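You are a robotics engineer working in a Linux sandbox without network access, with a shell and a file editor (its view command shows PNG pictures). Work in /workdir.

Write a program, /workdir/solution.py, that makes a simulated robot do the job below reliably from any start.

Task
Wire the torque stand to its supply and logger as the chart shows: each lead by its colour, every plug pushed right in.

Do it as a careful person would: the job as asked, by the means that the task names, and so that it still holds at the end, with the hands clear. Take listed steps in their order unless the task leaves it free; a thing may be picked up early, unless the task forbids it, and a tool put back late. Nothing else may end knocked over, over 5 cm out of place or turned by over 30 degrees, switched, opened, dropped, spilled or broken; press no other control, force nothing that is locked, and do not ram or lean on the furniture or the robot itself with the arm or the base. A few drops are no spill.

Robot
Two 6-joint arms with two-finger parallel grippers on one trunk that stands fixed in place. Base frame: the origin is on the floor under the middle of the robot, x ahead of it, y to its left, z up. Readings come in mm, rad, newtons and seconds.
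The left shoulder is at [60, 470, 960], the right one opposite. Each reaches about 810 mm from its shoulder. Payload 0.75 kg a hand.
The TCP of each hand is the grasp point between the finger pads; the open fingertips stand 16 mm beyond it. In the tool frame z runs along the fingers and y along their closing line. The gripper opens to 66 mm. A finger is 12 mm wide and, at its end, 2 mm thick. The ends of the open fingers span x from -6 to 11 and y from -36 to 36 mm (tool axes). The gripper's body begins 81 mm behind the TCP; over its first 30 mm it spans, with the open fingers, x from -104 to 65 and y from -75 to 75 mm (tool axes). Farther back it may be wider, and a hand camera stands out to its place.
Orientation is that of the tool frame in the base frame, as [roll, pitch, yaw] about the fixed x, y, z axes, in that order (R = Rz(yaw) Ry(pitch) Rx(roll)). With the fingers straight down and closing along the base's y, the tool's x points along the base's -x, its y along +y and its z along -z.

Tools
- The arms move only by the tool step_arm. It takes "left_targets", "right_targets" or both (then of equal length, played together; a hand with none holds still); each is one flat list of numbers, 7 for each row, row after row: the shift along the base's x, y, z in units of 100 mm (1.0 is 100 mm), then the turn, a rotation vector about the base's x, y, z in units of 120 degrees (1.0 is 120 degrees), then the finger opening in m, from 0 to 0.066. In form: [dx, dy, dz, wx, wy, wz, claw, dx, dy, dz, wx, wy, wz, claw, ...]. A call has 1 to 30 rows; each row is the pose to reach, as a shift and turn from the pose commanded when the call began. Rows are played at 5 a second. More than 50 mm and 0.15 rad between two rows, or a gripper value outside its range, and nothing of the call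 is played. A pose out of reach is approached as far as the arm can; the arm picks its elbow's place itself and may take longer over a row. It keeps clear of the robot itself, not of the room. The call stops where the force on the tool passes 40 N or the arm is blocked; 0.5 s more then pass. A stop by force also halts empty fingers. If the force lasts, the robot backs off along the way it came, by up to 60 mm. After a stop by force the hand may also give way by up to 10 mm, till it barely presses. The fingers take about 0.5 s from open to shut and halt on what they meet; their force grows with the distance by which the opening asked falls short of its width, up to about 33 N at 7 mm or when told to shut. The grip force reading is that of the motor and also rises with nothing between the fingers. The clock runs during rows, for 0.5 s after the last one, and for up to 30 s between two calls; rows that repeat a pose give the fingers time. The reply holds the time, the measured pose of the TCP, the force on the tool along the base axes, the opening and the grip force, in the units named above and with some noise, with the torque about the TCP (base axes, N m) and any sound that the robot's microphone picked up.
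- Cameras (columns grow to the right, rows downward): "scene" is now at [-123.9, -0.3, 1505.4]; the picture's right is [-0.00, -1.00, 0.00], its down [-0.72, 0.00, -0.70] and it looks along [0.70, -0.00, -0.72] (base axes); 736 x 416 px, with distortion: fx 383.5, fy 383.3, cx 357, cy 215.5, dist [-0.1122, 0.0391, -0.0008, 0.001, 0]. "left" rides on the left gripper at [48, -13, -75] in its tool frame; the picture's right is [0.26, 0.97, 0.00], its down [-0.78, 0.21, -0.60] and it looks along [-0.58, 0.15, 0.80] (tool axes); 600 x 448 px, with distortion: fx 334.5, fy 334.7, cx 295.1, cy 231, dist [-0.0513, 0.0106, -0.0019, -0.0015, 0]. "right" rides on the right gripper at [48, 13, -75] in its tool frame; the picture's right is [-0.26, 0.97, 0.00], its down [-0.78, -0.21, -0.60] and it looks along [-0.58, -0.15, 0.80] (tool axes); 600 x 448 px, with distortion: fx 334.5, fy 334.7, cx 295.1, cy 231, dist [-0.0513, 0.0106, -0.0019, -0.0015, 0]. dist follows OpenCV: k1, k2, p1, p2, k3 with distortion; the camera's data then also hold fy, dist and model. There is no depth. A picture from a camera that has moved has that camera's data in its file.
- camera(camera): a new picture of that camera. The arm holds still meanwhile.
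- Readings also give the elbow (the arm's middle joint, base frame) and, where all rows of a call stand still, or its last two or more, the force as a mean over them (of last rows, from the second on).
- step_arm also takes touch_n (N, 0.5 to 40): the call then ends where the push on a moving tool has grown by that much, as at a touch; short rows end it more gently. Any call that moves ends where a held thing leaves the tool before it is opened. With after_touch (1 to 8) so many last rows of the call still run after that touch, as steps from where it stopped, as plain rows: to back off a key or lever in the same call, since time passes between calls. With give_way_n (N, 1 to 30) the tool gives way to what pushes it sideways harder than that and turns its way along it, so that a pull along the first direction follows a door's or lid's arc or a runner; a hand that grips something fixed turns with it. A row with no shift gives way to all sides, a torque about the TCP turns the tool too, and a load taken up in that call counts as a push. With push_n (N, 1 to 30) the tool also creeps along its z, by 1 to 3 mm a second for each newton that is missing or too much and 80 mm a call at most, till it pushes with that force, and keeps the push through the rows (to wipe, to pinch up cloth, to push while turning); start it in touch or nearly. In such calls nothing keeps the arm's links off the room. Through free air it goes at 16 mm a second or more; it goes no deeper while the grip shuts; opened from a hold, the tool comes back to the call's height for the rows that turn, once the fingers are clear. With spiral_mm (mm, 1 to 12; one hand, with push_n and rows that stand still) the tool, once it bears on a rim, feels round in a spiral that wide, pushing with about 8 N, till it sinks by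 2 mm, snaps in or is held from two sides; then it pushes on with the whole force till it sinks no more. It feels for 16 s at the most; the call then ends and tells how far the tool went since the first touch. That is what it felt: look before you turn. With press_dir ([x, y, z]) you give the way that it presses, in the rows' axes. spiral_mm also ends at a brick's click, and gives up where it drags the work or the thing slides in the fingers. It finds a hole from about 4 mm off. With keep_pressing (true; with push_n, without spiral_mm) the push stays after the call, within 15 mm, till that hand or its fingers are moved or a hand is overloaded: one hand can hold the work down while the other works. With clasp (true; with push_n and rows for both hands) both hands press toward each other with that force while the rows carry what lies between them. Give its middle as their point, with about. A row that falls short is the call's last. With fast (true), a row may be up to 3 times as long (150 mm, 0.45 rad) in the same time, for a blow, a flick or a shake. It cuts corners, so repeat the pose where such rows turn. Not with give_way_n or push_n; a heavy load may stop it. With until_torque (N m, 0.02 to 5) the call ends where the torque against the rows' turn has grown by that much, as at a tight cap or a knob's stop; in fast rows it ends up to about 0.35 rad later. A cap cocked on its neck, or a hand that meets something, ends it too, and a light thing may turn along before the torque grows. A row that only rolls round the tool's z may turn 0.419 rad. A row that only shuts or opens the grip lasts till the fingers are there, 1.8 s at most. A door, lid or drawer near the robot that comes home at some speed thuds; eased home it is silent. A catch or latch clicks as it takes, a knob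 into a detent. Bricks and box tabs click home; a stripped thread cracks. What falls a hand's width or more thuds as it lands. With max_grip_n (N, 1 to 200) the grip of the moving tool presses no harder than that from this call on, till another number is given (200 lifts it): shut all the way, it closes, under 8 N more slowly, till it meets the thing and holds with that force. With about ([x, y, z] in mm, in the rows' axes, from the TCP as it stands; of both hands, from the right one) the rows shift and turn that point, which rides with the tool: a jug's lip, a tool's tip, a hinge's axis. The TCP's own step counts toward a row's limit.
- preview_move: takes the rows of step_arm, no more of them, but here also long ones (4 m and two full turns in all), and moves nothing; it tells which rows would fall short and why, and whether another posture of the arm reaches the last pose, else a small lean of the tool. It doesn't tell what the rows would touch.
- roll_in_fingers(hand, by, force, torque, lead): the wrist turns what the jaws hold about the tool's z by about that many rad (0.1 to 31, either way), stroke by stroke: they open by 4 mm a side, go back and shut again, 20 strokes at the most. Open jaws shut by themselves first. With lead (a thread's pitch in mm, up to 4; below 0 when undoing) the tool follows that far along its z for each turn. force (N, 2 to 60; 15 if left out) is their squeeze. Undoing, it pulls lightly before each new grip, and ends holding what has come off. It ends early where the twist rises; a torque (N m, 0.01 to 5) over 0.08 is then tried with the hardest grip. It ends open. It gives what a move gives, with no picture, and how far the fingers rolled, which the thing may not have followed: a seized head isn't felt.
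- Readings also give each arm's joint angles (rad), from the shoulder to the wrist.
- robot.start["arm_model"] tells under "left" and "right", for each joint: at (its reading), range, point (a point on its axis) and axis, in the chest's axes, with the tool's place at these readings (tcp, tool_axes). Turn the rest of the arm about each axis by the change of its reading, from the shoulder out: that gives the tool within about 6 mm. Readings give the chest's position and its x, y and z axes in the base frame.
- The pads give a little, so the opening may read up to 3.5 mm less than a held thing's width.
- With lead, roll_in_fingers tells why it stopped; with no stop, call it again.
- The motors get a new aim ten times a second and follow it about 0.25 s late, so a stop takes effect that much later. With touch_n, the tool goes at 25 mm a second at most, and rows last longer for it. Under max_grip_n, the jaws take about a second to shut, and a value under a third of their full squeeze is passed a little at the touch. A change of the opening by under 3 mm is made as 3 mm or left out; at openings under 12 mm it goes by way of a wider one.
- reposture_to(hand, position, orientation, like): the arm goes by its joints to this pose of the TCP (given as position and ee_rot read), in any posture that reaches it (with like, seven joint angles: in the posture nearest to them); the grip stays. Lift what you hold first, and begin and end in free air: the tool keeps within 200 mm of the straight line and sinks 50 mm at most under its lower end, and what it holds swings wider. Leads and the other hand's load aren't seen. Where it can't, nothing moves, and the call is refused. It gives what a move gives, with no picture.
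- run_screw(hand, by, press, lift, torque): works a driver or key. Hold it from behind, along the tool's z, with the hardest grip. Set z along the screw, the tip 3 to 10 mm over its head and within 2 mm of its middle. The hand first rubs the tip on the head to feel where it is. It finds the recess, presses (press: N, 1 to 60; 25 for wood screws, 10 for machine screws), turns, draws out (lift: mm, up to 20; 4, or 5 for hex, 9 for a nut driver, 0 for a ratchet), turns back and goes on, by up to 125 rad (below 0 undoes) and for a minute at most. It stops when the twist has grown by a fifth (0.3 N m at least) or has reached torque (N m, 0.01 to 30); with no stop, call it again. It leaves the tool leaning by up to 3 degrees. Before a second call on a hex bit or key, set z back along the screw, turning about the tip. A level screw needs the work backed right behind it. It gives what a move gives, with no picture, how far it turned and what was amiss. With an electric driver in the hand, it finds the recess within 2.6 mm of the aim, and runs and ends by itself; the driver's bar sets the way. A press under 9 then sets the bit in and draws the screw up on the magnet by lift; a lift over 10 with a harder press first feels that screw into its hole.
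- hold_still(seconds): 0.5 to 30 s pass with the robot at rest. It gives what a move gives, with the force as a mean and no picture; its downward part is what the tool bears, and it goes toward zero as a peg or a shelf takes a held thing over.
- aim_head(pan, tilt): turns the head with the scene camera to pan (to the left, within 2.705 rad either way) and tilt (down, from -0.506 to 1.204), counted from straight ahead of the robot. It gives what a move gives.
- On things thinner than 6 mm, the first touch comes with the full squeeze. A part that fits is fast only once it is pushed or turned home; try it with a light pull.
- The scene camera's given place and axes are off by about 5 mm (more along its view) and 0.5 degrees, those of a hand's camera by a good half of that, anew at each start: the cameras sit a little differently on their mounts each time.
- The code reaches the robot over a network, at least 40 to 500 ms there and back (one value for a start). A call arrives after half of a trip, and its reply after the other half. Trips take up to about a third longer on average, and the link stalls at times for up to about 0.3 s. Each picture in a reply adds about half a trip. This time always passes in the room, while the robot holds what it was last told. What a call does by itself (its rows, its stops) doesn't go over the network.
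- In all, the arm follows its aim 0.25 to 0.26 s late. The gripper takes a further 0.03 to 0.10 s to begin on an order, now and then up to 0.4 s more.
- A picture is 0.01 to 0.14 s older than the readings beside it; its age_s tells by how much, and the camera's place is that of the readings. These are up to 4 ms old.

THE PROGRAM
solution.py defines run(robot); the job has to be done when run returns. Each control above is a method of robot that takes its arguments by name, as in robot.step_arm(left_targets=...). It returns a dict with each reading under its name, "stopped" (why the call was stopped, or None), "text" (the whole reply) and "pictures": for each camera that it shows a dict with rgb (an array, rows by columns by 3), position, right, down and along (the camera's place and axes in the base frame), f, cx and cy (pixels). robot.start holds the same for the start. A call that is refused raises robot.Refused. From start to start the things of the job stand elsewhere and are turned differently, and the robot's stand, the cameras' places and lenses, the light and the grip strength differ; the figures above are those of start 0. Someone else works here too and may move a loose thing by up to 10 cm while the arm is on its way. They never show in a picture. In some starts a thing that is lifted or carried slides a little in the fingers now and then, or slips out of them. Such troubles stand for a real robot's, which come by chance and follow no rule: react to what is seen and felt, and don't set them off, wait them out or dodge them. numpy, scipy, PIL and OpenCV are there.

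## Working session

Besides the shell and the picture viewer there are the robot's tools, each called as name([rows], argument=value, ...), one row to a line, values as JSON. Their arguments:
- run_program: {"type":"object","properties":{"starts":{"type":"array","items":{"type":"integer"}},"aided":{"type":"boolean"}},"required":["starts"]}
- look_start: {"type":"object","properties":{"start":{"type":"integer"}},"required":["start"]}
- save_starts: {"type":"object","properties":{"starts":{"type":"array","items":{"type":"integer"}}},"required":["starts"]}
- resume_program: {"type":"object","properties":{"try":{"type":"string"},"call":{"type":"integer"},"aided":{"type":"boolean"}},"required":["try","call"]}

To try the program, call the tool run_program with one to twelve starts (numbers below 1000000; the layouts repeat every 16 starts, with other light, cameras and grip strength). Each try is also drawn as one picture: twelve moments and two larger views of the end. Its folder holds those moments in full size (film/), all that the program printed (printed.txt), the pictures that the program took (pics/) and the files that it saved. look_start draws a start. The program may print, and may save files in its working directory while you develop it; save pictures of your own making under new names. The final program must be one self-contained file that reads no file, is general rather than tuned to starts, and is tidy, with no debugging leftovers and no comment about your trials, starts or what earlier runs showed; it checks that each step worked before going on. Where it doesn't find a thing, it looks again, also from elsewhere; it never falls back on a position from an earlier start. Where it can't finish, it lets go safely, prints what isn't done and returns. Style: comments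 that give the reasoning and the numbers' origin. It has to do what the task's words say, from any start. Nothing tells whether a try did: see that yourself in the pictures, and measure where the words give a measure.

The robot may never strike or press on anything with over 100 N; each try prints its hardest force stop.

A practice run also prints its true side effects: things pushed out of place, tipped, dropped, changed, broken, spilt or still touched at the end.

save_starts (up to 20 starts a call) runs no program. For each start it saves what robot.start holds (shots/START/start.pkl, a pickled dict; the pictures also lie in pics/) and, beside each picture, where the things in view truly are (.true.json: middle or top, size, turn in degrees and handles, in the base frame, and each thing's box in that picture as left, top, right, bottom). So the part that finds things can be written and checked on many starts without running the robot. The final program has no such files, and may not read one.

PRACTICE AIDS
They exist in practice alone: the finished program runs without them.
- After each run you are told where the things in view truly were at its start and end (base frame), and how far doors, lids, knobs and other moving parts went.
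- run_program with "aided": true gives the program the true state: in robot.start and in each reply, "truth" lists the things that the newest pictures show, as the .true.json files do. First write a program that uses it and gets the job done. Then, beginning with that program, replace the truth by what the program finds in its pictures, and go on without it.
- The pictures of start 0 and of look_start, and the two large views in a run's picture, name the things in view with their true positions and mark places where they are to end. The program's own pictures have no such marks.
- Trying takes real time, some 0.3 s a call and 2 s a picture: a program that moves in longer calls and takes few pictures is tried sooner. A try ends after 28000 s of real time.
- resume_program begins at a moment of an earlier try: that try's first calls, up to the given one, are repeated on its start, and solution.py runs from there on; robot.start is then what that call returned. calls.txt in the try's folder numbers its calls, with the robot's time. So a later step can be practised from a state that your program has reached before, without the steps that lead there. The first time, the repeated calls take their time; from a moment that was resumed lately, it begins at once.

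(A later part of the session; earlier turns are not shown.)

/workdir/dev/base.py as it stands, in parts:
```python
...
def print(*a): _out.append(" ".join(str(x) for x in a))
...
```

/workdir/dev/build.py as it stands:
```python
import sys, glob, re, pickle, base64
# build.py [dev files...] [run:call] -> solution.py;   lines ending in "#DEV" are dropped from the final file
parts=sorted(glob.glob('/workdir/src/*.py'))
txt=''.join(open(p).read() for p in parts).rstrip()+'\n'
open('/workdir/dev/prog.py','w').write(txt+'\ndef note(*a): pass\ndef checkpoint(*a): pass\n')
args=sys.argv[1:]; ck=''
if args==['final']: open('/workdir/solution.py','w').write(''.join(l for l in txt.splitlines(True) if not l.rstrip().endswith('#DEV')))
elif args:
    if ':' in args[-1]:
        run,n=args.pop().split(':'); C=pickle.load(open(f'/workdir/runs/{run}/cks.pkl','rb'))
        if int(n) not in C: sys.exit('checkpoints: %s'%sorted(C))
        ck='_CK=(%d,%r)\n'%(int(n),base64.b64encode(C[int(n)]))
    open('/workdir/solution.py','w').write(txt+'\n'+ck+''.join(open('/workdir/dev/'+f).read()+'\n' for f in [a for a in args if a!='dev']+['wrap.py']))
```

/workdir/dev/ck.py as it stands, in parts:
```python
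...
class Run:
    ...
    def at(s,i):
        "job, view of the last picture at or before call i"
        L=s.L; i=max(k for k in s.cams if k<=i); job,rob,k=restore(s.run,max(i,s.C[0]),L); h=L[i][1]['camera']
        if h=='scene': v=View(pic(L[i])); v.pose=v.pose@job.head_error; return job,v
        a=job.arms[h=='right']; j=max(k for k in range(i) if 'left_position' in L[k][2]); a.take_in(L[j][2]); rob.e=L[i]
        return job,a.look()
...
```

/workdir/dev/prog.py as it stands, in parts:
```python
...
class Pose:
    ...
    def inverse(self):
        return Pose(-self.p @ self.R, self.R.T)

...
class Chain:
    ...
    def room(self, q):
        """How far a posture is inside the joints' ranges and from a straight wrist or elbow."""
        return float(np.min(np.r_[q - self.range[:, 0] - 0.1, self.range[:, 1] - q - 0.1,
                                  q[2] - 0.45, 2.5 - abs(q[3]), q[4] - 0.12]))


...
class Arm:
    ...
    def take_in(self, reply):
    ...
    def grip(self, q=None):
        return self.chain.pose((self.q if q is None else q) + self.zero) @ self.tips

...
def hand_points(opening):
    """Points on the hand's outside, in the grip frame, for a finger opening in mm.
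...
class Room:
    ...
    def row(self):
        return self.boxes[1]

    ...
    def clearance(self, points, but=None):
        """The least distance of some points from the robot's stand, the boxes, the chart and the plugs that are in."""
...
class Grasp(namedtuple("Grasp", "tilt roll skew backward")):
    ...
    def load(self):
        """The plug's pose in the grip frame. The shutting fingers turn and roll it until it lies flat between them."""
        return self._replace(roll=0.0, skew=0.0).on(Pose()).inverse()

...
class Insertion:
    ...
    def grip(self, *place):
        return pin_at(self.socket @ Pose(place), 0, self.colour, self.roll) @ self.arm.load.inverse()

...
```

```bash
cd /workdir; cat src/30_arm.py src/45_clear.py src/75_cords.py src/80_plan.py
```

```text
# ---------------------------------------------------------------- the arms

OPEN = 0.066                # finger openings, in m as the robot takes them
SHUT = 0.0

# Friction holds a joint until its command is this far past it: the first row for moving backward, the second
# for moving forward. At the shoulder both grow with the weight's lever, in mm. Fitted to the readings of free moves.
SLACK = np.array([[-2.6, -12.9, -12.4, -2.5, -3.2, -2.0], [2.6, 5.4, 2.0, 1.5, 2.8, 3.0]]) / 1000
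SLACK_BY_LEVER = np.outer([-95.0, -28.6], np.eye(6)[1]) / 1e6
STIFFNESS = np.array([150, 310, 390, 70, 165, 70]) * 1000.0         # N mm per rad beyond that, from pushes on a panel


class Arm:
    """One arm, steered by its joints. Its `grip` frame has the tool's axes and lies between the fingertips' ends."""

    def __init__(self, robot, hand):
        self.robot, self.hand = robot, hand
        self.side = 1 if hand == "left" else -1
        self.chain = Chain(robot.start, hand)
        self.claw = OPEN
        self.load = None            # the pose of a held plug in the grip frame
        self.sounds = ""
        self.take_in(robot.start)
        self.command = self.read_pose
        self.slack_error = np.zeros((2, 6))         # learnt from this arm's own moves
        self.given_mount = self.read_pose.inverse() @ View(robot.start["pictures"][hand]).pose
        # What the calibration finds: the joints' zero errors, the camera's place and the fingertips' place.
        self.zero = np.zeros(6)
        self.mount = self.given_mount
        self.tips = Pose((4.0, 0.0, 16.0))

    def take_in(self, reply):
        hand = self.hand
        self.reply = reply
        self.read_pose = Pose(reply[hand + "_position"], Rotation.from_euler("xyz", reply[hand + "_ee_rot"]).as_matrix())
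        # The pose is given more finely than the joint angles, so these are worked out from it.
        coarse = np.array(reply[hand + "_joint angles"])[Chain.USED]
        fine = self.chain.solve(self.read_pose, coarse)
        self.q = fine if fine is not None and np.abs(fine - coarse).max() < 0.03 else coarse
        self.width = reply[hand + "_width"]
        self.sounds += reply.get("heard", "")
        self.force = np.array(reply.get(hand + "_mean force", reply[hand + "_ft_force"]), float)

    def grip(self, q=None):
        return self.chain.pose((self.q if q is None else q) + self.zero) @ self.tips

    def joints_for(self, grip, near=None):
        """The joint readings at which the fingertips truly have this pose, or None."""
        tool = grip @ self.tips.inverse()
        q = self.chain.posture(tool) if near is None else self.chain.solve(tool, near + self.zero)
        return None if q is None or self.chain.room(q - self.zero) < 0 else q - self.zero

    def look(self):
        """A picture from the hand, with the calibrated pose of its camera."""
        view = View(self.robot.camera(camera=self.hand)["pictures"][self.hand])
        q = self.chain.solve(view.pose @ self.given_mount.inverse(), self.q)
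        view.arm, view.width, view.q = self, self.width, self.q if q is None else q
        view.pose = self.chain.pose(view.q + self.zero) @ self.mount
        return view

    def play(self, commands, rest=2, **options):
        """Send joint commands as rows of step_arm; `rest` rows more let the arm settle and average the force."""
        poses = [self.chain.pose(q) for q in commands] or [self.command]
        poses += poses[-1:] * rest
        while poses:
            # A row may be 50 mm and 0.15 rad long, and a call 30 rows.
            batch, last = [], self.command
            while poses and len(batch) < 30:
                shift, rotation = poses[0].p - last.p, turn_vector(poses[0].R @ last.R.T)
                part = min(1.0, 48 / (norm(shift) + 1e-9), 0.14 / (norm(rotation) + 1e-9))
                last = poses.pop(0) if part == 1 else Pose(last.p + part * shift, turn(part * rotation) @ last.R)
                batch.append(last)
            rows = [np.r_[(pose.p - self.command.p) / 100, turn_vector(pose.R @ self.command.R.T) / np.radians(120),
                          self.claw] for pose in batch]
            targets = [round(float(value), 7) for value in np.concatenate(rows)]
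            self.take_in(self.robot.step_arm(**{self.hand + "_targets": targets}, **options))
            if self.reply["stopped"] or "out of reach" in self.reply["text"]:
                # The robot has then put its command where the hand is.
                self.command = self.read_pose
                return False
            self.command = last
        return True

    def lead(self, q, way):
        """How far a command has to lead each joint: `way` is 1 to move it forward, -1 backward and 0 to leave it be."""
        backward, forward = SLACK + SLACK_BY_LEVER * self.chain.lever(q) + self.slack_error
        return (forward + backward + way * (forward - backward)) / 2

    def move(self, path, learn=0.15, **options):
        """Go through joint postures. `learn` is the share of the last one's error that goes into the known slack."""
        commands, before = [], self.q
        for q in path:
            way = np.clip((q - before) / 0.0007, -1, 1)
            count = int(np.ceil(max(np.abs(q - before).max() / 0.1, 1e-6)))
            commands += [part + self.lead(part, way) for part in np.linspace(before, q, count + 1)[1:]]
            before = q
        began = path[-2] if len(path) > 1 else self.q
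        if not self.play(commands, **options):
            raise Trouble(f"the {self.hand} arm was stopped: {self.reply['stopped'] or 'out of reach'}")
        # A joint that has moved freely rests at the edge of its slack, which shows where that edge is.
        moved = (np.abs(way) == 1) & ((self.q - began) * way > 0.002)
        self.slack_error += learn * np.clip(path[-1] - self.q, -0.008, 0.008) * moved * [way < 0, way > 0]
        self.slack_error = np.clip(self.slack_error, -0.008, 0.008)

    def line(self, goal, start=None, step=20.0):
        """The postures along a straight line to a pose of the grip."""
        q = self.q if start is None else start
        here = self.grip(q)
        rotation = turn_vector(goal.R @ here.R.T)
        count = int(np.ceil(max(norm(goal.p - here.p) / step, norm(rotation) / 0.15, 1e-6)))
        path = []
        for part in np.arange(1, count + 1) / count:
            q = self.joints_for(Pose(here.p + part * (goal.p - here.p), turn(part * rotation) @ here.R), q)
            if q is None:
                raise Trouble(f"the {self.hand} arm does not reach")
            path.append(q)
        return path

    def slide(self, goal, learn=0.15):
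        self.move(self.line(goal), learn)

    def feel(self, goal):
        """Slide slowly, and stop at a touch; tells how far short of the goal the hand is then."""
        try:
            self.move(self.line(goal, step=3.0), 0.0, touch_n=14)
        except Trouble:
            pass
        return norm(self.grip().p - goal.p)

    def press(self, goal, point, force):
        """Hold the grip at a pose while a point that rides with it pushes on something with a force.

        The joints are springs of unlike strength, so a command that simply lies beyond the thing also
        pushes it down. Each joint is therefore wound up by just the torque that this force needs, and by
        the slack in the way that it will move when the thing yields.
        """
        q = self.line(goal)[-1]
        tool, J = self.chain.jacobian(q + self.zero)
        torques = J.T @ np.r_[force, np.cross(point - tool.p, force)]
        way = np.clip(np.linalg.solve(J, np.r_[force / norm(force), 0, 0, 0]) / 0.0003, -1, 1)
        return self.play([q + torques / STIFFNESS + self.lead(q, way)])

    def relax(self):
        """Put each command in the middle of its slack: the hand then stays put when it lets go."""
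        self.play([self.q + self.lead(self.q, 0)])

    def set_claw(self, opening):
        self.claw = opening
        self.play([], rest=4)

    @property
    def parking(self):
        """A posture out to the side and up, clear of the bench and of the head's view."""
        return self.chain.posture(Pose((250, 480 * self.side, 1080), hand_axes(0.0)))

    def settle_command(self):
        """At the parking place: name a pose outright, so that the robot's command is known exactly."""
        q = self.parking
        pose = self.chain.pose(q)
        self.take_in(self.robot.reposture_to(
            hand=self.hand, position=pose.p.tolist(), orientation=Rotation.from_matrix(pose.R).as_euler("xyz").tolist(),
            like=np.insert(q, 2, 0).tolist()))
        self.command = pose


# ---------------------------------------------------------------- keeping clear

# The robot keeps its hands off its base plate and shoulders by its readings, so these are drawn 10 mm larger.
PLATE_FRONT, PLATE_TOP = 183.0, 846.0


def hand_points(opening):
    """Points on the hand's outside, in the grip frame, for a finger opening in mm.

    The figures are those of the robot's description, and for the fingers those of side views from the other hand.
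    """
    half = opening / 2
    slabs = [(0, -5, 5, half + 2), (-18, -12, 10, half + 10), (-36, -18, 13, half + 18),           # fingers
             (-70, -29, 22, half + 27),
             (-97, -26, 20, 75), (-127, -26, 20, 75),                                              # rail
             (-82, 28, 52, 36), (-112, 35, 68, 36),                                                # camera
             (-112, -108, -60, 26), (-170, -108, 30, 35)]                                          # bracket
    return np.array([(x, y, z) for z, x0, x1, wide in slabs
                     for x in (x0, (x0 + x1) / 2, x1) for y in np.linspace(-wide, wide, 5)])


def block_distance(points, low, high):
    """How far each point is outside a block; below 0 inside it."""
    out = np.maximum(np.subtract(low, points), np.subtract(points, high))
    return np.linalg.norm(np.maximum(out, 0), axis=1) + np.minimum(out.max(1), 0)


class Room:
    """Where the boxes stand and which sockets are filled: all that the hands have to keep clear of."""

    def __init__(self, boxes):
        self.boxes = boxes
        self.filled = {}            # socket: colour

    @property
    def row(self):
        return self.boxes[1]

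    @property
    def bench(self):
        return self.row.p[2]

    def socket(self, name):
        box, mark = SOCKETS[name]
        return self.boxes[box] @ Pose(panel_points(BOXES[box].marks[mark])[0])

    def clearance(self, points, but=None):
        """The least distance of some points from the robot's stand, the boxes, the chart and the plugs that are in."""
        mirrored = np.c_[points[:, 0], np.abs(points[:, 1]), points[:, 2]]
        blocks = [(mirrored, (-500, -1, 0), (PLATE_FRONT, 900, PLATE_TOP)), (mirrored, (-500, 370, 0), (165, 570, 1000))]
        for box, pose in zip(BOXES, self.boxes):
            local = pose.inverse()(points)
            blocks.append((local, (0, -box.half_width, -50), (BOX_DEPTH, box.half_width, box.height)))
            if box.name == "STAND":
                blocks += [(local, (35, -115, -50), (150, 115, 150)), (local, (150, -330, -50), (400, 330, 500))]
        blocks += [(self.socket(name).inverse()(points), (-48, -7, -14), (0, 7, 7)) for name in self.filled if name != but]
        return min(block_distance(*block).min() for block in blocks)


def way_is_clear(arm, postures, room, margin, floor):
    """Whether the hand and its plug keep `margin` from everything and `floor` over the bench between the postures."""
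    points = hand_points(max(arm.width, arm.claw * 1000))
    if arm.load is not None:
        points = np.vstack([points, arm.load([(14, 0, 0), (-40, 0, 0)])])
    for a, b in zip(postures, postures[1:]):
        for part in np.linspace(0, 1, int(np.abs(b - a).max() / 0.06) + 3)[1:-1]:
            hand = arm.grip(a + part * (b - a))(points)
            if room.clearance(hand) < margin or hand[:, 2].min() < room.bench + floor:
                return False
    return True


def travel(arm, goal, room, margin=10.0, floor=60.0):
    """Go to a posture by the joints: directly if that is clear, else by places farther back and higher.

    The usual floor keeps the fingers over the cords that hang from the sockets.
    """

    def withdrawn(q, back, up):
        return arm.joints_for(arm.grip(q).shifted(up * Z - back * room.row.R[:, 0]), q) if back or up else q

    for back, up in ((0, 0), (0, 30), (25, 30), (0, 70), (45, 60), (0, 120), (30, 120), (70, 110), (0, 180), (30, 180)):
        between = [withdrawn(q, back, up) for q in (arm.q, goal)]
        if all(q is not None for q in between) and way_is_clear(arm, between, room, margin, floor):
            return arm.move(between + [goal] if back or up else [goal])
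    raise Trouble(f"no clear way for the {arm.hand} arm")


def park(arm, room):
    travel(arm, arm.parking, room)
    arm.settle_command()


# ---------------------------------------------------------------- seeing cords


def cord_likenesses(view):
    """For each lead an image that is over 1 where the head sees it.

    A cord is under two pixels wide, and the camera smears its hue more than its brightness, so the two are judged apart.
    """
    r, g, b = np.moveaxis(np.float32(against_mat(view)[1]), -1, 0)
    bluer, redder = b - g, r - g
    grey = np.abs(bluer - 0.5 * redder) < 0.17
    return {"blue": (bluer - 0.5 * redder) / 0.25, "red": (redder - 1.7 * np.abs(bluer)) / 0.33, "yellow": -bluer / 0.22,
            "white": grey * b / 0.4, "black": grey * (redder > 0.1) * -g / 0.25}


def cord_from_head(view, colour, row):
    """The places on the bench where the head sees a lead, and the lengths of the short steps between them."""
    images = cord_likenesses(view)
    places = row(np.c_[STRIP, np.full(len(STRIP), CORD_RADIUS)])[STRIP[:, 0] > 8 - BENCH_FRONT]
    places = places[view.sample(view.project(places), images[colour]) > 1][::2]
    if len(places) < 10:
        raise Trouble(f"the {colour} lead is not to be seen")
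    tree = cKDTree(places)
    steps = tree.sparse_distance_matrix(tree, 32.0, output_type="coo_matrix")
    # A longer step is only taken across another lead that lies on this one.
    between = view.sample(view.project((places[steps.row] + places[steps.col]) / 2), np.max(list(images.values()), 0))
    steps.data *= (steps.data < 14) | (between > 0.8)
    steps.eliminate_zeros()
    return places, steps.tocsr()


def along_cord(places, steps, *starts):
    """How far each place is along the cord from the nearest of some starts; -1 where there is no way."""
    lengths = dijkstra(steps, indices=cKDTree(places[:, :2]).query([start[:2] for start in starts])[1]).min(0)
    return np.where(np.isfinite(lengths), lengths, -1.0)


def cord_spot(middle, direction, bench):
    """The pose of a plug whose grip would be at this place of a cord."""
    return flat_pose(*middle[:2], bench + BODY_WIDTH / 2, np.arctan2(direction[1], direction[0])) @ Pose(GRIP_AT * X)


def spot_among(places, aim, reach, toward, bench):
    """The spot on a cord that is seen at some places, from those within reach of one of them."""
    near = places[np.linalg.norm(places - aim, axis=1) < reach, :2]
    direction = np.linalg.svd(near - near.mean(0), full_matrices=False)[2][0]
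    return cord_spot(near.mean(0), direction if direction @ toward[:2] > 0 else -direction, bench)


def cord_from_hand(view, colour, spot, bench):
    """A spot on a cord near where the head saw it, and clear of the other leads."""
    aim = spot(-GRIP_AT * X)[:2]
    places = grid(*[np.arange(-45, 46, 1.0)] * 2) + aim
    pixels = view.project(np.c_[places, np.full(len(places), bench + CORD_RADIUS)])
    seen = {which: view.sample(pixels, near_likeness(view, which)) > 0.6 for which in CHART}
    own = seen.pop(colour)
    if own.sum() < 40:
        raise Trouble(f"no {colour} cord where one was seen")
    space = cKDTree(places[np.any(list(seen.values()), 0) & ~own]).query(places[own])[0]
    best = places[own][(np.linalg.norm(places[own] - aim, axis=1) - 3 * np.minimum(space, 12)).argmin()]
    return spot_among(places[own], best, 11, spot.R[:, 0], bench)


# ---------------------------------------------------------------- choosing grasps

GRIP_AT = 13.0              # the fingers take the body this far behind its front face
WIDE = 0.027                # an opening that lets the camera see the plug, and clears a neighbour 38 mm away
NARROW = 0.021              # 4 mm to spare on each side, and no room for a cord
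SLIT = 0.015                # 5 mm to spare on each side of a cord
HOVER = 65.0                # the first look at a plug is from this far back along the fingers
STAND_OFF = 45.0            # with its pin this far from the panel, a held plug shows against the mat


class Grasp(namedtuple("Grasp", "tilt roll skew backward")):
    """How the hand leans and turns as it takes a lying plug. Unless backward, the pin points away from the camera."""

    def on(self, plug, opening=BODY_WIDTH):
        """The grip's pose, with the lowest corner of the fingertips 0.5 mm over the bench."""
        tilt, roll = self.tilt, self.roll
        corner = 5 * abs(np.sin(tilt)) * np.cos(roll) + (opening / 2 + 1.6) * abs(np.sin(roll))
        depth = (BODY_WIDTH / 2 - 0.5 - corner) / (np.cos(tilt) * np.cos(roll))
        axes = turn(Z * (self.skew + np.pi * self.backward)) @ hand_axes(tilt, roll)
        return plug @ Pose((-GRIP_AT, 0, 0), axes) @ Pose((0, 0, depth))

    @property
    def load(self):
        """The plug's pose in the grip frame. The shutting fingers turn and roll it until it lies flat between them."""
        return self._replace(roll=0.0, skew=0.0).on(Pose()).inverse()

    @property
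    def cost(self):
        return 4 * self.roll ** 2 + abs(self.roll) + 1.5 * abs(self.skew) + abs(self.tilt - 0.38) + 0.2 * self.backward


def grasps_of(*choices):
    return sorted((Grasp(*choice) for choice in product(*choices)), key=lambda grasp: grasp.cost)


# To plug in, the hand has to lean back from the panel by 0.28 at least. To shift a plug, any lean will do.
ROLLS, SKEWS = (0.0, 0.15, -0.15, 0.3, -0.3), (0.0, 0.2, -0.2, 0.4, -0.4)
PLUGGING_GRASPS = grasps_of((0.3, 0.38, 0.48), ROLLS, SKEWS, [False])
SHIFTING_GRASPS = grasps_of((0.38, 0.15, -0.1, 0.58), ROLLS + (0.45, -0.45), (0.0, 0.4, -0.4), (False, True))
# A cord is so low that only upright fingers get far enough down its sides.
CORD_GRASPS = sorted(grasps_of((0.0, 0.15, -0.15, 0.3, -0.3, 0.45), ROLLS[:3], (0.0, 0.4, -0.4), (False, True)),
                     key=lambda grasp: abs(grasp.tilt) + 2.5 * abs(grasp.roll) + abs(grasp.skew) + 0.1 * grasp.backward)


def ease(arm, grips, room, opening, but=None):
    """How far the arm stays from its joints' limits through these poses; None where it can't take them."""
    points, q, least = hand_points(opening), None, np.inf
    if any(room.clearance(grip(points), but) < 3 for grip in grips):
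        return None
    for grip in grips:
        q = arm.joints_for(grip, q)
        if q is None:
            return None
        least = min(least, arm.chain.room(q))
    return least


def can_take(arm, grip, room):
    grips = [grip @ Pose((0, 0, -back)) for back in (0, HOVER / 2, HOVER)]
    return (ease(arm, grips, room, WIDE * 1000) or 0) > 0.04


def best_grasp(arm, plug, grasps, room):
    return next((grasp for grasp in grasps if can_take(arm, grasp.on(plug), room)), None)


def cord_grip(arm, spot, route, room, like=None):
    """The best grip on a cord from which the arm can go a route, or None. Each step of the route moves the first pose."""
    for grasp in CORD_GRASPS:
        grip = grasp.on(spot, 2 * CORD_RADIUS)
        if like is None or grip.R[:, 0] @ like.R[:, 0] > 0:
            if can_take(arm, grip, room) and (ease(arm, [move @ grip for move in [Pose()] + route], room, WIDE * 1000) or 0) > 0.04:
                return grip
    return None


def pin_at(socket, depth, colour, roll):
    """The pose of a plug whose pin is this deep in a socket."""
    return socket @ Pose((depth - PINS[colour][0], 0, 0), turn(X * roll))


def roll_to_plug(arm, load, colour, name, room):
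    """The turn about the pin with which the arm most easily puts a held plug into a socket, or None."""
    scores = {}
    for roll in (0.0, 0.2, -0.2, 0.4, -0.4):
        grips = [pin_at(room.socket(name), depth, colour, roll) @ load.inverse()
                 for depth in (PINS[colour][0], -STAND_OFF / 2, -STAND_OFF)]
        spare = ease(arm, grips, room, BODY_WIDTH, but=name)
        if spare is not None and spare > 0.04:
            scores[roll] = min(spare, 0.25) - 0.2 * abs(roll)
    return max(scores, key=scores.get, default=None)


def clutter(view, points, hidden=()):
    """The share of some places (the last but one axis) that don't look like bare mat; `hidden` pieces are passed over."""
    busy = np.float32(1 - greenness(cv2.GaussianBlur(view.rgb, (0, 0), 0.8)))
    for piece in hidden:
        hull = np.int32(cv2.convexHull(np.float32(view.project(piece))))
        cv2.fillConvexPoly(busy, hull, 0.0)
        cv2.polylines(busy, [hull], True, 0.0, 7)
    return np.nan_to_num(view.sample(view.project(points), busy), nan=0.3).mean(-1)
```

```bash
cd /workdir; cat dev/sm.sh dev/show.sh dev/wrap.py; ls runs | tail -5; grep -n -B6 -A3 "in the way" runs/026_start*/printed.txt | head -60; ls runs/026_start1
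```

```text
#!/bin/bash
# sm.sh RUNNUMBER [starts]: short story of each try
r=$1; shift; ds=$(ls -d /workdir/runs/${r}_start*); [ $# -gt 0 ] && ds=$(for s in $@; do echo /workdir/runs/${r}_start$s; done)
for d in $ds; do python3 - $d <<'P'
import sys,re
d=sys.argv[1]; o=d.split('/')[-1]+':'
for l in open(d+'/out.txt'):
    w=l.split()
    if len(w)<2: continue
    if w[1]=='==': o+='\n  '+w[0]+' '+' '.join(w[2:]).replace('[ ','[').replace(' 6.5]',']').replace('. ',' ').replace('.00','') if w[2]=='fetch' else ' %s^%s'%(w[0],w[3][:3]) if w[2]=='lay' else ' %s%s%s'%(w[0],w[2][:3],w[3][0].upper())
    elif 'snap' in l: o+='+'
    elif w[1]=='MISS': o+='m'
    elif w[1]=='rest': o+='~'
    elif 'SLID' in l: o+='s'
    elif w[1]=='STOPPED' and 'as much as was asked' not in l: o+=' STOP'+w[0]
    elif w[1]=='PRINT': o+=' «'+' '.join(w[2:]).replace('; looking again','')+'»'
    elif w[1]=='Traceback': o+=' CRASH'
    elif w[1]=='seat' and float(w[-2])>2.8: o+=' gap'+w[0]+w[-2]
print(o)
P
done
#!/bin/bash
# show.sh RUN from to [grep -v pattern]
awk -v a=$2 -v b=$3 '{n=substr($1,2)+0; if(n>=a&&n<=b) print}' /workdir/runs/$1/out.txt | grep -v '^\[[0-9]*\]   ' | grep -v "${4:-landing}" | cut -c1-130

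import pickle as _pk, time as _tm, traceback as _tb, builtins as _bi, io as _io, base64 as _b64, zlib as _zl, copyreg as _cr
_out=[]; _log=[]; _base=[0]; _cks={}
def note(*a): _out.append('[%d] '%(len(_log)-1+_base[0])+" ".join(np.array2string(x,precision=2,suppress_small=True,max_line_width=200) if isinstance(x,np.ndarray) else '%.2f'%x if isinstance(x,(float,np.floating)) else str(x) for x in a))
class _Enough(BaseException): pass
def print(*a):
    note('PRINT',*a)
    if 'again' not in str(a): _bi.print(*a)
    elif sum('again' in l for l in _out)>=_MAXT: raise _Enough()
_MAXT=globals().get("_MAXT",9)
class _P(_pk.Pickler):
    def persistent_id(s,o):
        if isinstance(o,_Proxy): return 'robot'
        if isinstance(o,type) and globals().get(o.__name__) is o and o.__module__==Pose.__module__: return o.__name__
        if isinstance(o,np.ndarray) and o.size>100000: return 'none'
def checkpoint(job,tag=''):
    f=_io.BytesIO(); _P(f).dump(job); n=len(_log)-1+_base[0]; _cks[n]=_zl.compress(f.getvalue()); _log[-1][2]['ck']=tag
def restore(robot,blob=None):
    class U(_pk.Unpickler):
        def persistent_load(s,k): return robot if k=='robot' else None if k=='none' else globals()[k]
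    return U(_io.BytesIO(_zl.decompress(blob or _b64.b64decode(_CK[1])))).load()
class _Proxy:
    def __init__(s, robot): s._r=robot; s.start=robot.start; s.Refused=robot.Refused; _log.append(('start',None,robot.start)); s.last=robot.start
    def __getattr__(s, name):
        def f(**kw):
            if len(_log)>1200: raise _Enough()
            r=getattr(s._r,name)(**kw); s.last=r
            k=dict(r)
            if k.get('pictures'): k['pictures']={c:{**p,'rgb':None} for c,p in k['pictures'].items()}
            _log.append((name,kw,k))
            if r.get('stopped'): note('STOPPED',r['stopped'][:150])
            for l in r.get('text','').split('\n'):
                if any(w in l for w in ('sound','click','thud','heard','microphone','snap','out of reach')): note('TEXT',l[:200])
            return r
        return f
_run=run
def run(robot):
    t=_tm.time()
    if '_CK' in globals(): _base[0]=_CK[0]
    try: _run(_Proxy(robot))
    except _Enough: _bi.print('dev: stopped after troubles')
    except Exception: note(_tb.format_exc()); _bi.print(_tb.format_exc()[-600:])
    finally:
        note('real',_tm.time()-t,'cpu',_tm.process_time())
        _pk.dump(_log,open('log.pkl','wb')); _pk.dump(_cks,open('cks.pkl','wb')); open('out.txt','w').write('\n'.join(_out)+'\n')
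024_start9
025_start1
025_start3
026_start1
026_start3
calls.txt
cks.pkl
film
film.png
log.pkl
out.txt
pics
printed.txt
solution.py
```

```bash
cd /workdir; dev/sm.sh 026; grep -B6 -A3 "in the way" runs/026_start*/out.txt | cut -c1-220 | head -60; cat dev/ck.py
```

```text
026_start1: [62]^red [77]^whi [92]^blu [107]^yel «the fingers missed the yellow cord or caught more than it» [120]^yel [135]blaR+ [179]blaL+ [222]bluL+ [263]bluLs+ [305]yelR+ [348]yelR «something is in the way beside the yellow plug» [363]yelR «something is in the way beside the yellow plug» [376]yelRs+ [416]redL+ [455]redL+ [494]whiR+ [534]whiR+ «all five leads are wired»
026_start3: [64]^red [79]^whi [93]^whi [108]^blu [123]^yel [138]blaL+ [181]blaR+ [222]bluL STOP[232] «the left arm was stopped: stopped in row 5 (left hand): the held thing left the tool; the commanded pose is now the measured one» [239]bluL+ [281]bluL+ [321]yelR+ [362]yelR «the right hand can't get at the yellow plug»
  [368] fetch yellow right [-45 -338 2.] 49.68 [-118.69 -295.63 2 ] [384]yelR+ [425]redL+ [468]redL+ [506]whiR+ [547]whiR+ «all five leads are wired»
runs/026_start1/out.txt-[348] == yellow right LOGGER CH 2 [ -55.  -420.     6.5] -54.00
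runs/026_start1/out.txt-[350] hover [-5.79  3.65  0.  ] -0.49 (0.38, 0.0, 0.0, False)
runs/026_start1/out.txt-[352] hover [ 0.15 -0.06  0.  ] 0.16 (0.3, 0.0, 0.0, False)
runs/026_start1/out.txt-[352] landing [0.   0.   0.04 0.   0.12 0.   0.19 0.   0.12 0.   0.1 ]
runs/026_start1/out.txt-[354] near [-0.52  1.63 -0.26] 1.00 z 8.23 offset 0
runs/026_start1/out.txt-[356] STOPPED stopped in row 6 (right hand): the force on the tool changed by as much as was asked; the commanded pose now lies on the row's line, as far along as t
runs/026_start1/out.txt:[356] PRINT something is in the way beside the yellow plug; looking again
runs/026_start1/out.txt-[363]   yellow [ -55.41 -413.28] -54 LOGGER CH 2 0.57 right 1
runs/026_start1/out.txt-[363] == yellow right LOGGER CH 2 [ -55.41 -413.28    6.5 ] -54.34
runs/026_start1/out.txt-[365] hover [-0.19 -0.02  0.  ] 0.07 (0.3, 0.0, 0.0, False)
runs/026_start1/out.txt-[365] landing [0.   0.   0.04 0.   0.12 0.   0.17 0.   0.14 0.   0.09]
runs/026_start1/out.txt-[367] near [-0.45  1.18 -0.2 ] 1.00 z 8.21 offset 0
runs/026_start1/out.txt-[369] STOPPED stopped in row 6 (right hand): the force on the tool changed by as much as was asked; the commanded pose now lies on the row's line, as far along as t
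runs/026_start1/out.txt:[369] PRINT something is in the way beside the yellow plug; looking again
runs/026_start1/out.txt-[376]   yellow [ -55.55 -413.15] -54 LOGGER CH 2 0.57 right 2
runs/026_start1/out.txt-[376] == yellow right LOGGER CH 2 [ -55.55 -413.15    6.5 ] -54.26
runs/026_start1/out.txt-[378] hover [0.12 0.17 0.  ] 0.00 (0.3, 0.0, 0.0, False)
from off import *
import io,zlib,types
def restore(run,n,L):
    C=pickle.load(open(run+'/cks.pkl','rb')); k=max(k for k in C if k<=n); rob=Fake(L[0][2])
    class U(pickle.Unpickler):
        def persistent_load(s,key): return rob if key=='robot' else None if key=='none' else getattr(prog,key)
    return U(io.BytesIO(zlib.decompress(C[k]))).load(),rob,k
class Run:
    "a run with the job state of its checkpoints"
    def __init__(s,run):
        s.run=run=run if run.startswith('runs') else 'runs/'+run; s.L=load(run); s.C=sorted(pickle.load(open(run+'/cks.pkl','rb')))
        s.cams=[i for i,e in enumerate(s.L) if e[0]=='camera']
    def at(s,i):
        "job, view of the last picture at or before call i"
        L=s.L; i=max(k for k in s.cams if k<=i); job,rob,k=restore(s.run,max(i,s.C[0]),L); h=L[i][1]['camera']
        if h=='scene': v=View(pic(L[i])); v.pose=v.pose@job.head_error; return job,v
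        a=job.arms[h=='right']; j=max(k for k in range(i) if 'left_position' in L[k][2]); a.take_in(L[j][2]); rob.e=L[i]
        return job,a.look()
def gam(v,g=0.55):
    w=types.SimpleNamespace(**v.__dict__); w.rgb=255*(v.rgb/255)**g; return w
```

```bash
cd /workdir; cat > /tmp/q.py <<'E'
import pickle,numpy as np
L=pickle.load(open('runs/026_start1/log.pkl','rb'))
for i in list(range(353,358))+list(range(366,371))+list(range(379,388)):
    n,kw,r=L[i]
    if 'right_position' in r: print(i,n,len(kw.get('right_targets',[]))//7,r['right_position'],r['right_ft_force'],r.get('right_mean force'),r['right_width'],r['stopped'])
E
python3 /tmp/q.py; dev/show.sh 026_start1 376 392; cat dev/v.py | head -30
```

```text
353 step_arm 5 [415.1, -406.5, 783.8] [-3.8, 0.1, 2.8] [-3.25, -0.58, 1.64] 26.8 None
355 step_arm 5 [415.5, -407.2, 783.5] [-3.2, -0.4, 2.2] [-3.17, -1.3, 1.93] 20.8 None
356 step_arm 10 [415.9, -409.3, 771.8] [-0.4, 0.0, -1.8] None 20.8 stopped in row 6 (right hand): the force on the tool changed by as much as was asked; the commanded pose now lies on the row's line, as far along as the tool got
357 step_arm 3 [416.9, -409.0, 772.9] [-1.6, -1.3, -4.4] [-1.51, -0.94, -3.79] 20.8 None
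366 step_arm 5 [415.1, -405.5, 782.2] [-3.8, -1.1, 1.5] [-3.06, -0.75, 1.56] 26.8 None
368 step_arm 5 [417.3, -404.9, 782.5] [-4.1, -2.0, 2.0] [-2.9, -0.86, 1.31] 20.8 None
369 step_arm 10 [414.4, -408.5, 769.8] [-1.8, -0.7, -1.5] None 20.8 stopped in row 6 (right hand): the force on the tool changed by as much as was asked; the commanded pose now lies on the row's line, as far along as the tool got
370 step_arm 3 [415.5, -408.0, 772.1] [-0.6, 0.2, -3.0] [-0.08, -0.19, -2.43] 20.8 None
379 step_arm 5 [413.7, -405.2, 781.7] [-2.9, -0.6, 2.3] [-3.5, -0.77, 1.63] 26.8 None
381 step_arm 5 [414.2, -405.2, 781.3] [-4.6, -0.8, 1.1] [-3.48, -1.01, 1.68] 20.8 None
382 step_arm 10 [418.4, -411.1, 760.4] [-3.5, 0.0, 1.8] [-3.63, -0.82, 2.0] 20.8 None
383 step_arm 3 [419.0, -411.3, 759.4] [0.9, 0.4, 1.4] [0.5, 0.46, 2.03] 20.8 None
384 step_arm 5 [419.0, -411.3, 759.4] [-0.1, 0.7, 1.1] [0.46, 0.5, 1.23] 12.6 None
385 step_arm 5 [411.2, -400.1, 804.8] [4.6, 0.5, -2.5] [4.33, 0.79, -3.08] 12.6 None
387 step_arm 11 [399.6, -258.1, 795.7] [1.5, 0.6, 2.5] [0.67, 0.39, 1.67] 12.4 None
[376] == yellow right LOGGER CH 2 [ -55.55 -413.15    6.5 ] -54.26
[378] hover [0.12 0.17 0.  ] 0.00 (0.3, 0.0, 0.0, False)
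[380] near [-0.61  1.37 -0.23] 1.00 z 8.30 offset 0
[383] down [0.37 1.71 0.84] [0.5  0.46 2.03]
[384] shut 12.60
[386] load [ 0.01  0.1  -0.01] [0.63 0.35 2.22] 0.55  12.60
[386] covering []
[388] slid? 0.48 0.67 [-1.62  0.05 -0.21] [ 0.31  6.32 -1.54]
[388] load [-1.62  0.05 -0.21] [ 0.31  6.32 -1.54] 0.67 SLID 12.40
[390] load [-0.12 -0.   -0.25] [ 0.45  0.36 -0.  ] 0.70  12.40
[390] marks [-0.01 -0.48] [-0.99 -0.14] [-0.01 -0.35] [-0.02 -0.16]
[391] step -13 [-14.23   6.78   0.02] [-3.68 -2.97  1.27]
[392] step -8.50 [-9.78  7.6   0.18] [-2.92 -1.29  1.47]
import sys,pickle,glob,cv2,numpy as np
# v.py run zoom cols x,y,w,h call call ... : the last picture at or before each call
run='/workdir/runs/'+sys.argv[1]; z=float(sys.argv[2]); cols=int(sys.argv[3]); x,y,w,h=map(int,sys.argv[4].split(','))
def index(run):
    L=pickle.load(open(run+'/log.pkl','rb')); n=int(open(run+'/calls.txt').read().split('\n')[-2].split()[0]); base=n-(len(L)-1)
    files=[f for f in sorted(glob.glob(run+'/pics/*.png'),key=lambda f:int(f.split('/')[-1].split('_')[0])) if not f.split('/')[-1].startswith('000_')]
    cams=[i+base for i,e in enumerate(L) if i and e[2].get('pictures')]; return dict(zip(cams,files[-len(cams):]))
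I=index(run); ims=[]
for a in sys.argv[5:]:
    if a.startswith('0') and '_' in a: I=index('/workdir/runs/'+a); continue
    ks=[k for k in I if int(a.split('-')[0])<=k<=int(a.split('-')[1])] if '-' in a else [max(k for k in I if k<=int(a))]
    for k in ks:
        im=cv2.imread(I[k]); im=im if 'scene' in I[k] else im[::-1,::-1]
        im=cv2.resize(im[y:y+h,x:x+w] if 'scene' not in I[k] else cv2.resize(im[120:340,130:620],(w,w*220//490)),None,fx=z,fy=z,interpolation=cv2.INTER_CUBIC if z>1 else cv2.INTER_AREA)
        o=np.zeros((round(h*z),round(w*z),3),np.uint8); im=im[:o.shape[0],:o.shape[1]]; o[:im.shape[0],:im.shape[1]]=im
        cv2.putText(o,str(k),(3,12),0,.45,(0,255,255),1); ims.append(o)
ims+=[ims[0]*0]*(-len(ims)%cols); cv2.imwrite('/workdir/tmp/a.png',np.vstack([np.hstack(ims[i:i+cols]) for i in range(0,len(ims),cols)]))
```

```bash
cd /workdir; python3 dev/v.py 026_start1 1.5 2 150,20,320,300 354 367 380 386
```

```text
(no output)
```

View /workdir/tmp/a.png

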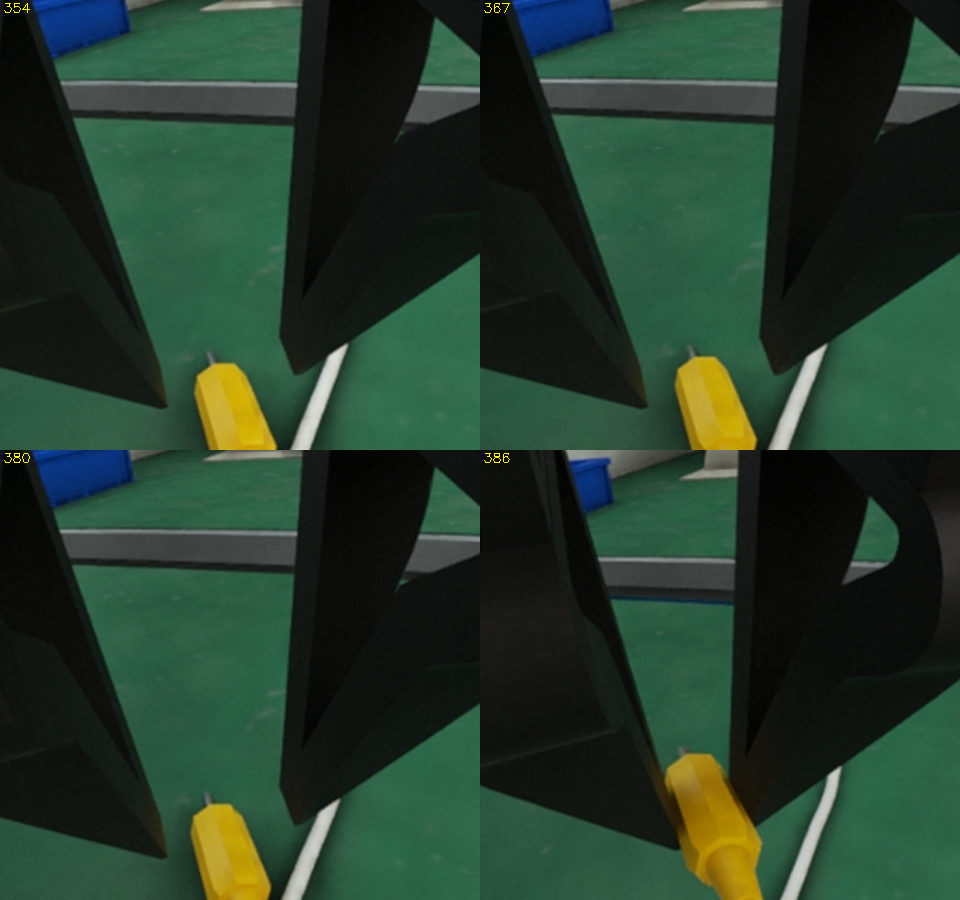

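```bash
cd /workdir; python3 dev/build.py >/dev/null; cat > /tmp/q.py <<'E'
from ck import *
R=Run('026_start1')
for i in (356,369,382):
    job,v=R.at(i); a=job.arms[1]; a.take_in(R.L[i][2]); g=a.grip()
    P=hand_points(21); W=g(P)
    d=[job.room.clearance(W[k:k+1]) for k in range(len(W))]
    k=np.argsort(d)[:3]
    print(i,job.room.row.inverse()(g.p).round(1),[(P[j].round(0),round(d[j],1),job.room.boxes[2].inverse()(W[j]).round(0)) for j in k], R.L[i][2]['right_ft_torque'],R.L[i-1][2]['right_ft_torque'])
    c=job.room.boxes[2]([(0,-100,113)]); print('   corner in grip',g.inverse()(c).round(1))
E
PYTHONPATH=$PYTHONPATH:dev python3 /tmp/q.py
```

```text
356 [ -56.8 -411.3   15.2] [(array([-26.,  75., -97.]), np.float64(4.2), array([   2., -104.,  115.])), (array([ -3.,  75., -97.]), np.float64(10.8), array([-11., -86., 108.])), (array([ 20.,  75., -97.]), np.float64(23.8), array([-24., -68., 101.]))] [0.06, -0.09, 0.03] [-0.04, 0.08, -0.02]
   corner in grip [[-21.4  75.5 -96.3]]
369 [ -58.3 -410.5   13.2] [(array([-26.,  75., -97.]), np.float64(2.9), array([   1., -103.,  113.])), (array([ -3.,  75., -97.]), np.float64(12.3), array([-12., -85., 106.])), (array([ 20.,  75., -97.]), np.float64(25.3), array([-25., -67.,  99.]))] [0.07, -0.07, 0.03] [0.07, -0.11, 0.05]
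   corner in grip [[-23.4  76.2 -97.8]]
382 [ -54.3 -412.9    3.8] [(array([-26.,  75., -97.]), np.float64(5.6), array([   4., -106.,  104.])), (array([ -3.,  75., -97.]), np.float64(9.0), array([ -9., -88.,  97.])), (array([  -3.,   75., -127.]), np.float64(19.2), array([-14., -81., 126.]))] [-0.1, 0.09, -0.06] [0.0, -0.01, 0.02]
   corner in grip [[ -22.1   75.1 -107.5]]
```

```bash
cd /workdir; cp -r src bak/src6; cat dev/heads.py; python3 dev/heads.py 2 026_start1:130-350 026_start3:130-385
```

```text
import sys; from ck import *
# heads.py cols run [run...] : the head's pictures, drawn as seen from above
cols=int(sys.argv[1]); ims=[]
for a in sys.argv[2:]:
    run,*rg=a.split(':'); R=Run(run); lo,hi=map(int,rg[0].split('-')) if rg else (0,9999)
    for i in R.cams:
        if R.L[i][1]['camera']=='scene' and i>=R.C[0] and lo<=i<=hi:
            job,v=R.at(i); s=2.9; xs=np.arange(130,-250,-s); ys=np.arange(660,-660,-s)
            P=np.stack([*np.meshgrid(xs,ys,indexing='ij'),np.full((len(xs),len(ys)),5.)],-1)
            im=np.clip(np.nan_to_num(v.sample(v.project(job.room.row(P))))[...,::-1]*1.2,0,255).astype(np.uint8).copy()
            cv2.putText(im,f'{run[4:]} {i}',(3,14),0,.5,(0,255,255),1); ims.append(im)
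sheet(ims,cols)
```

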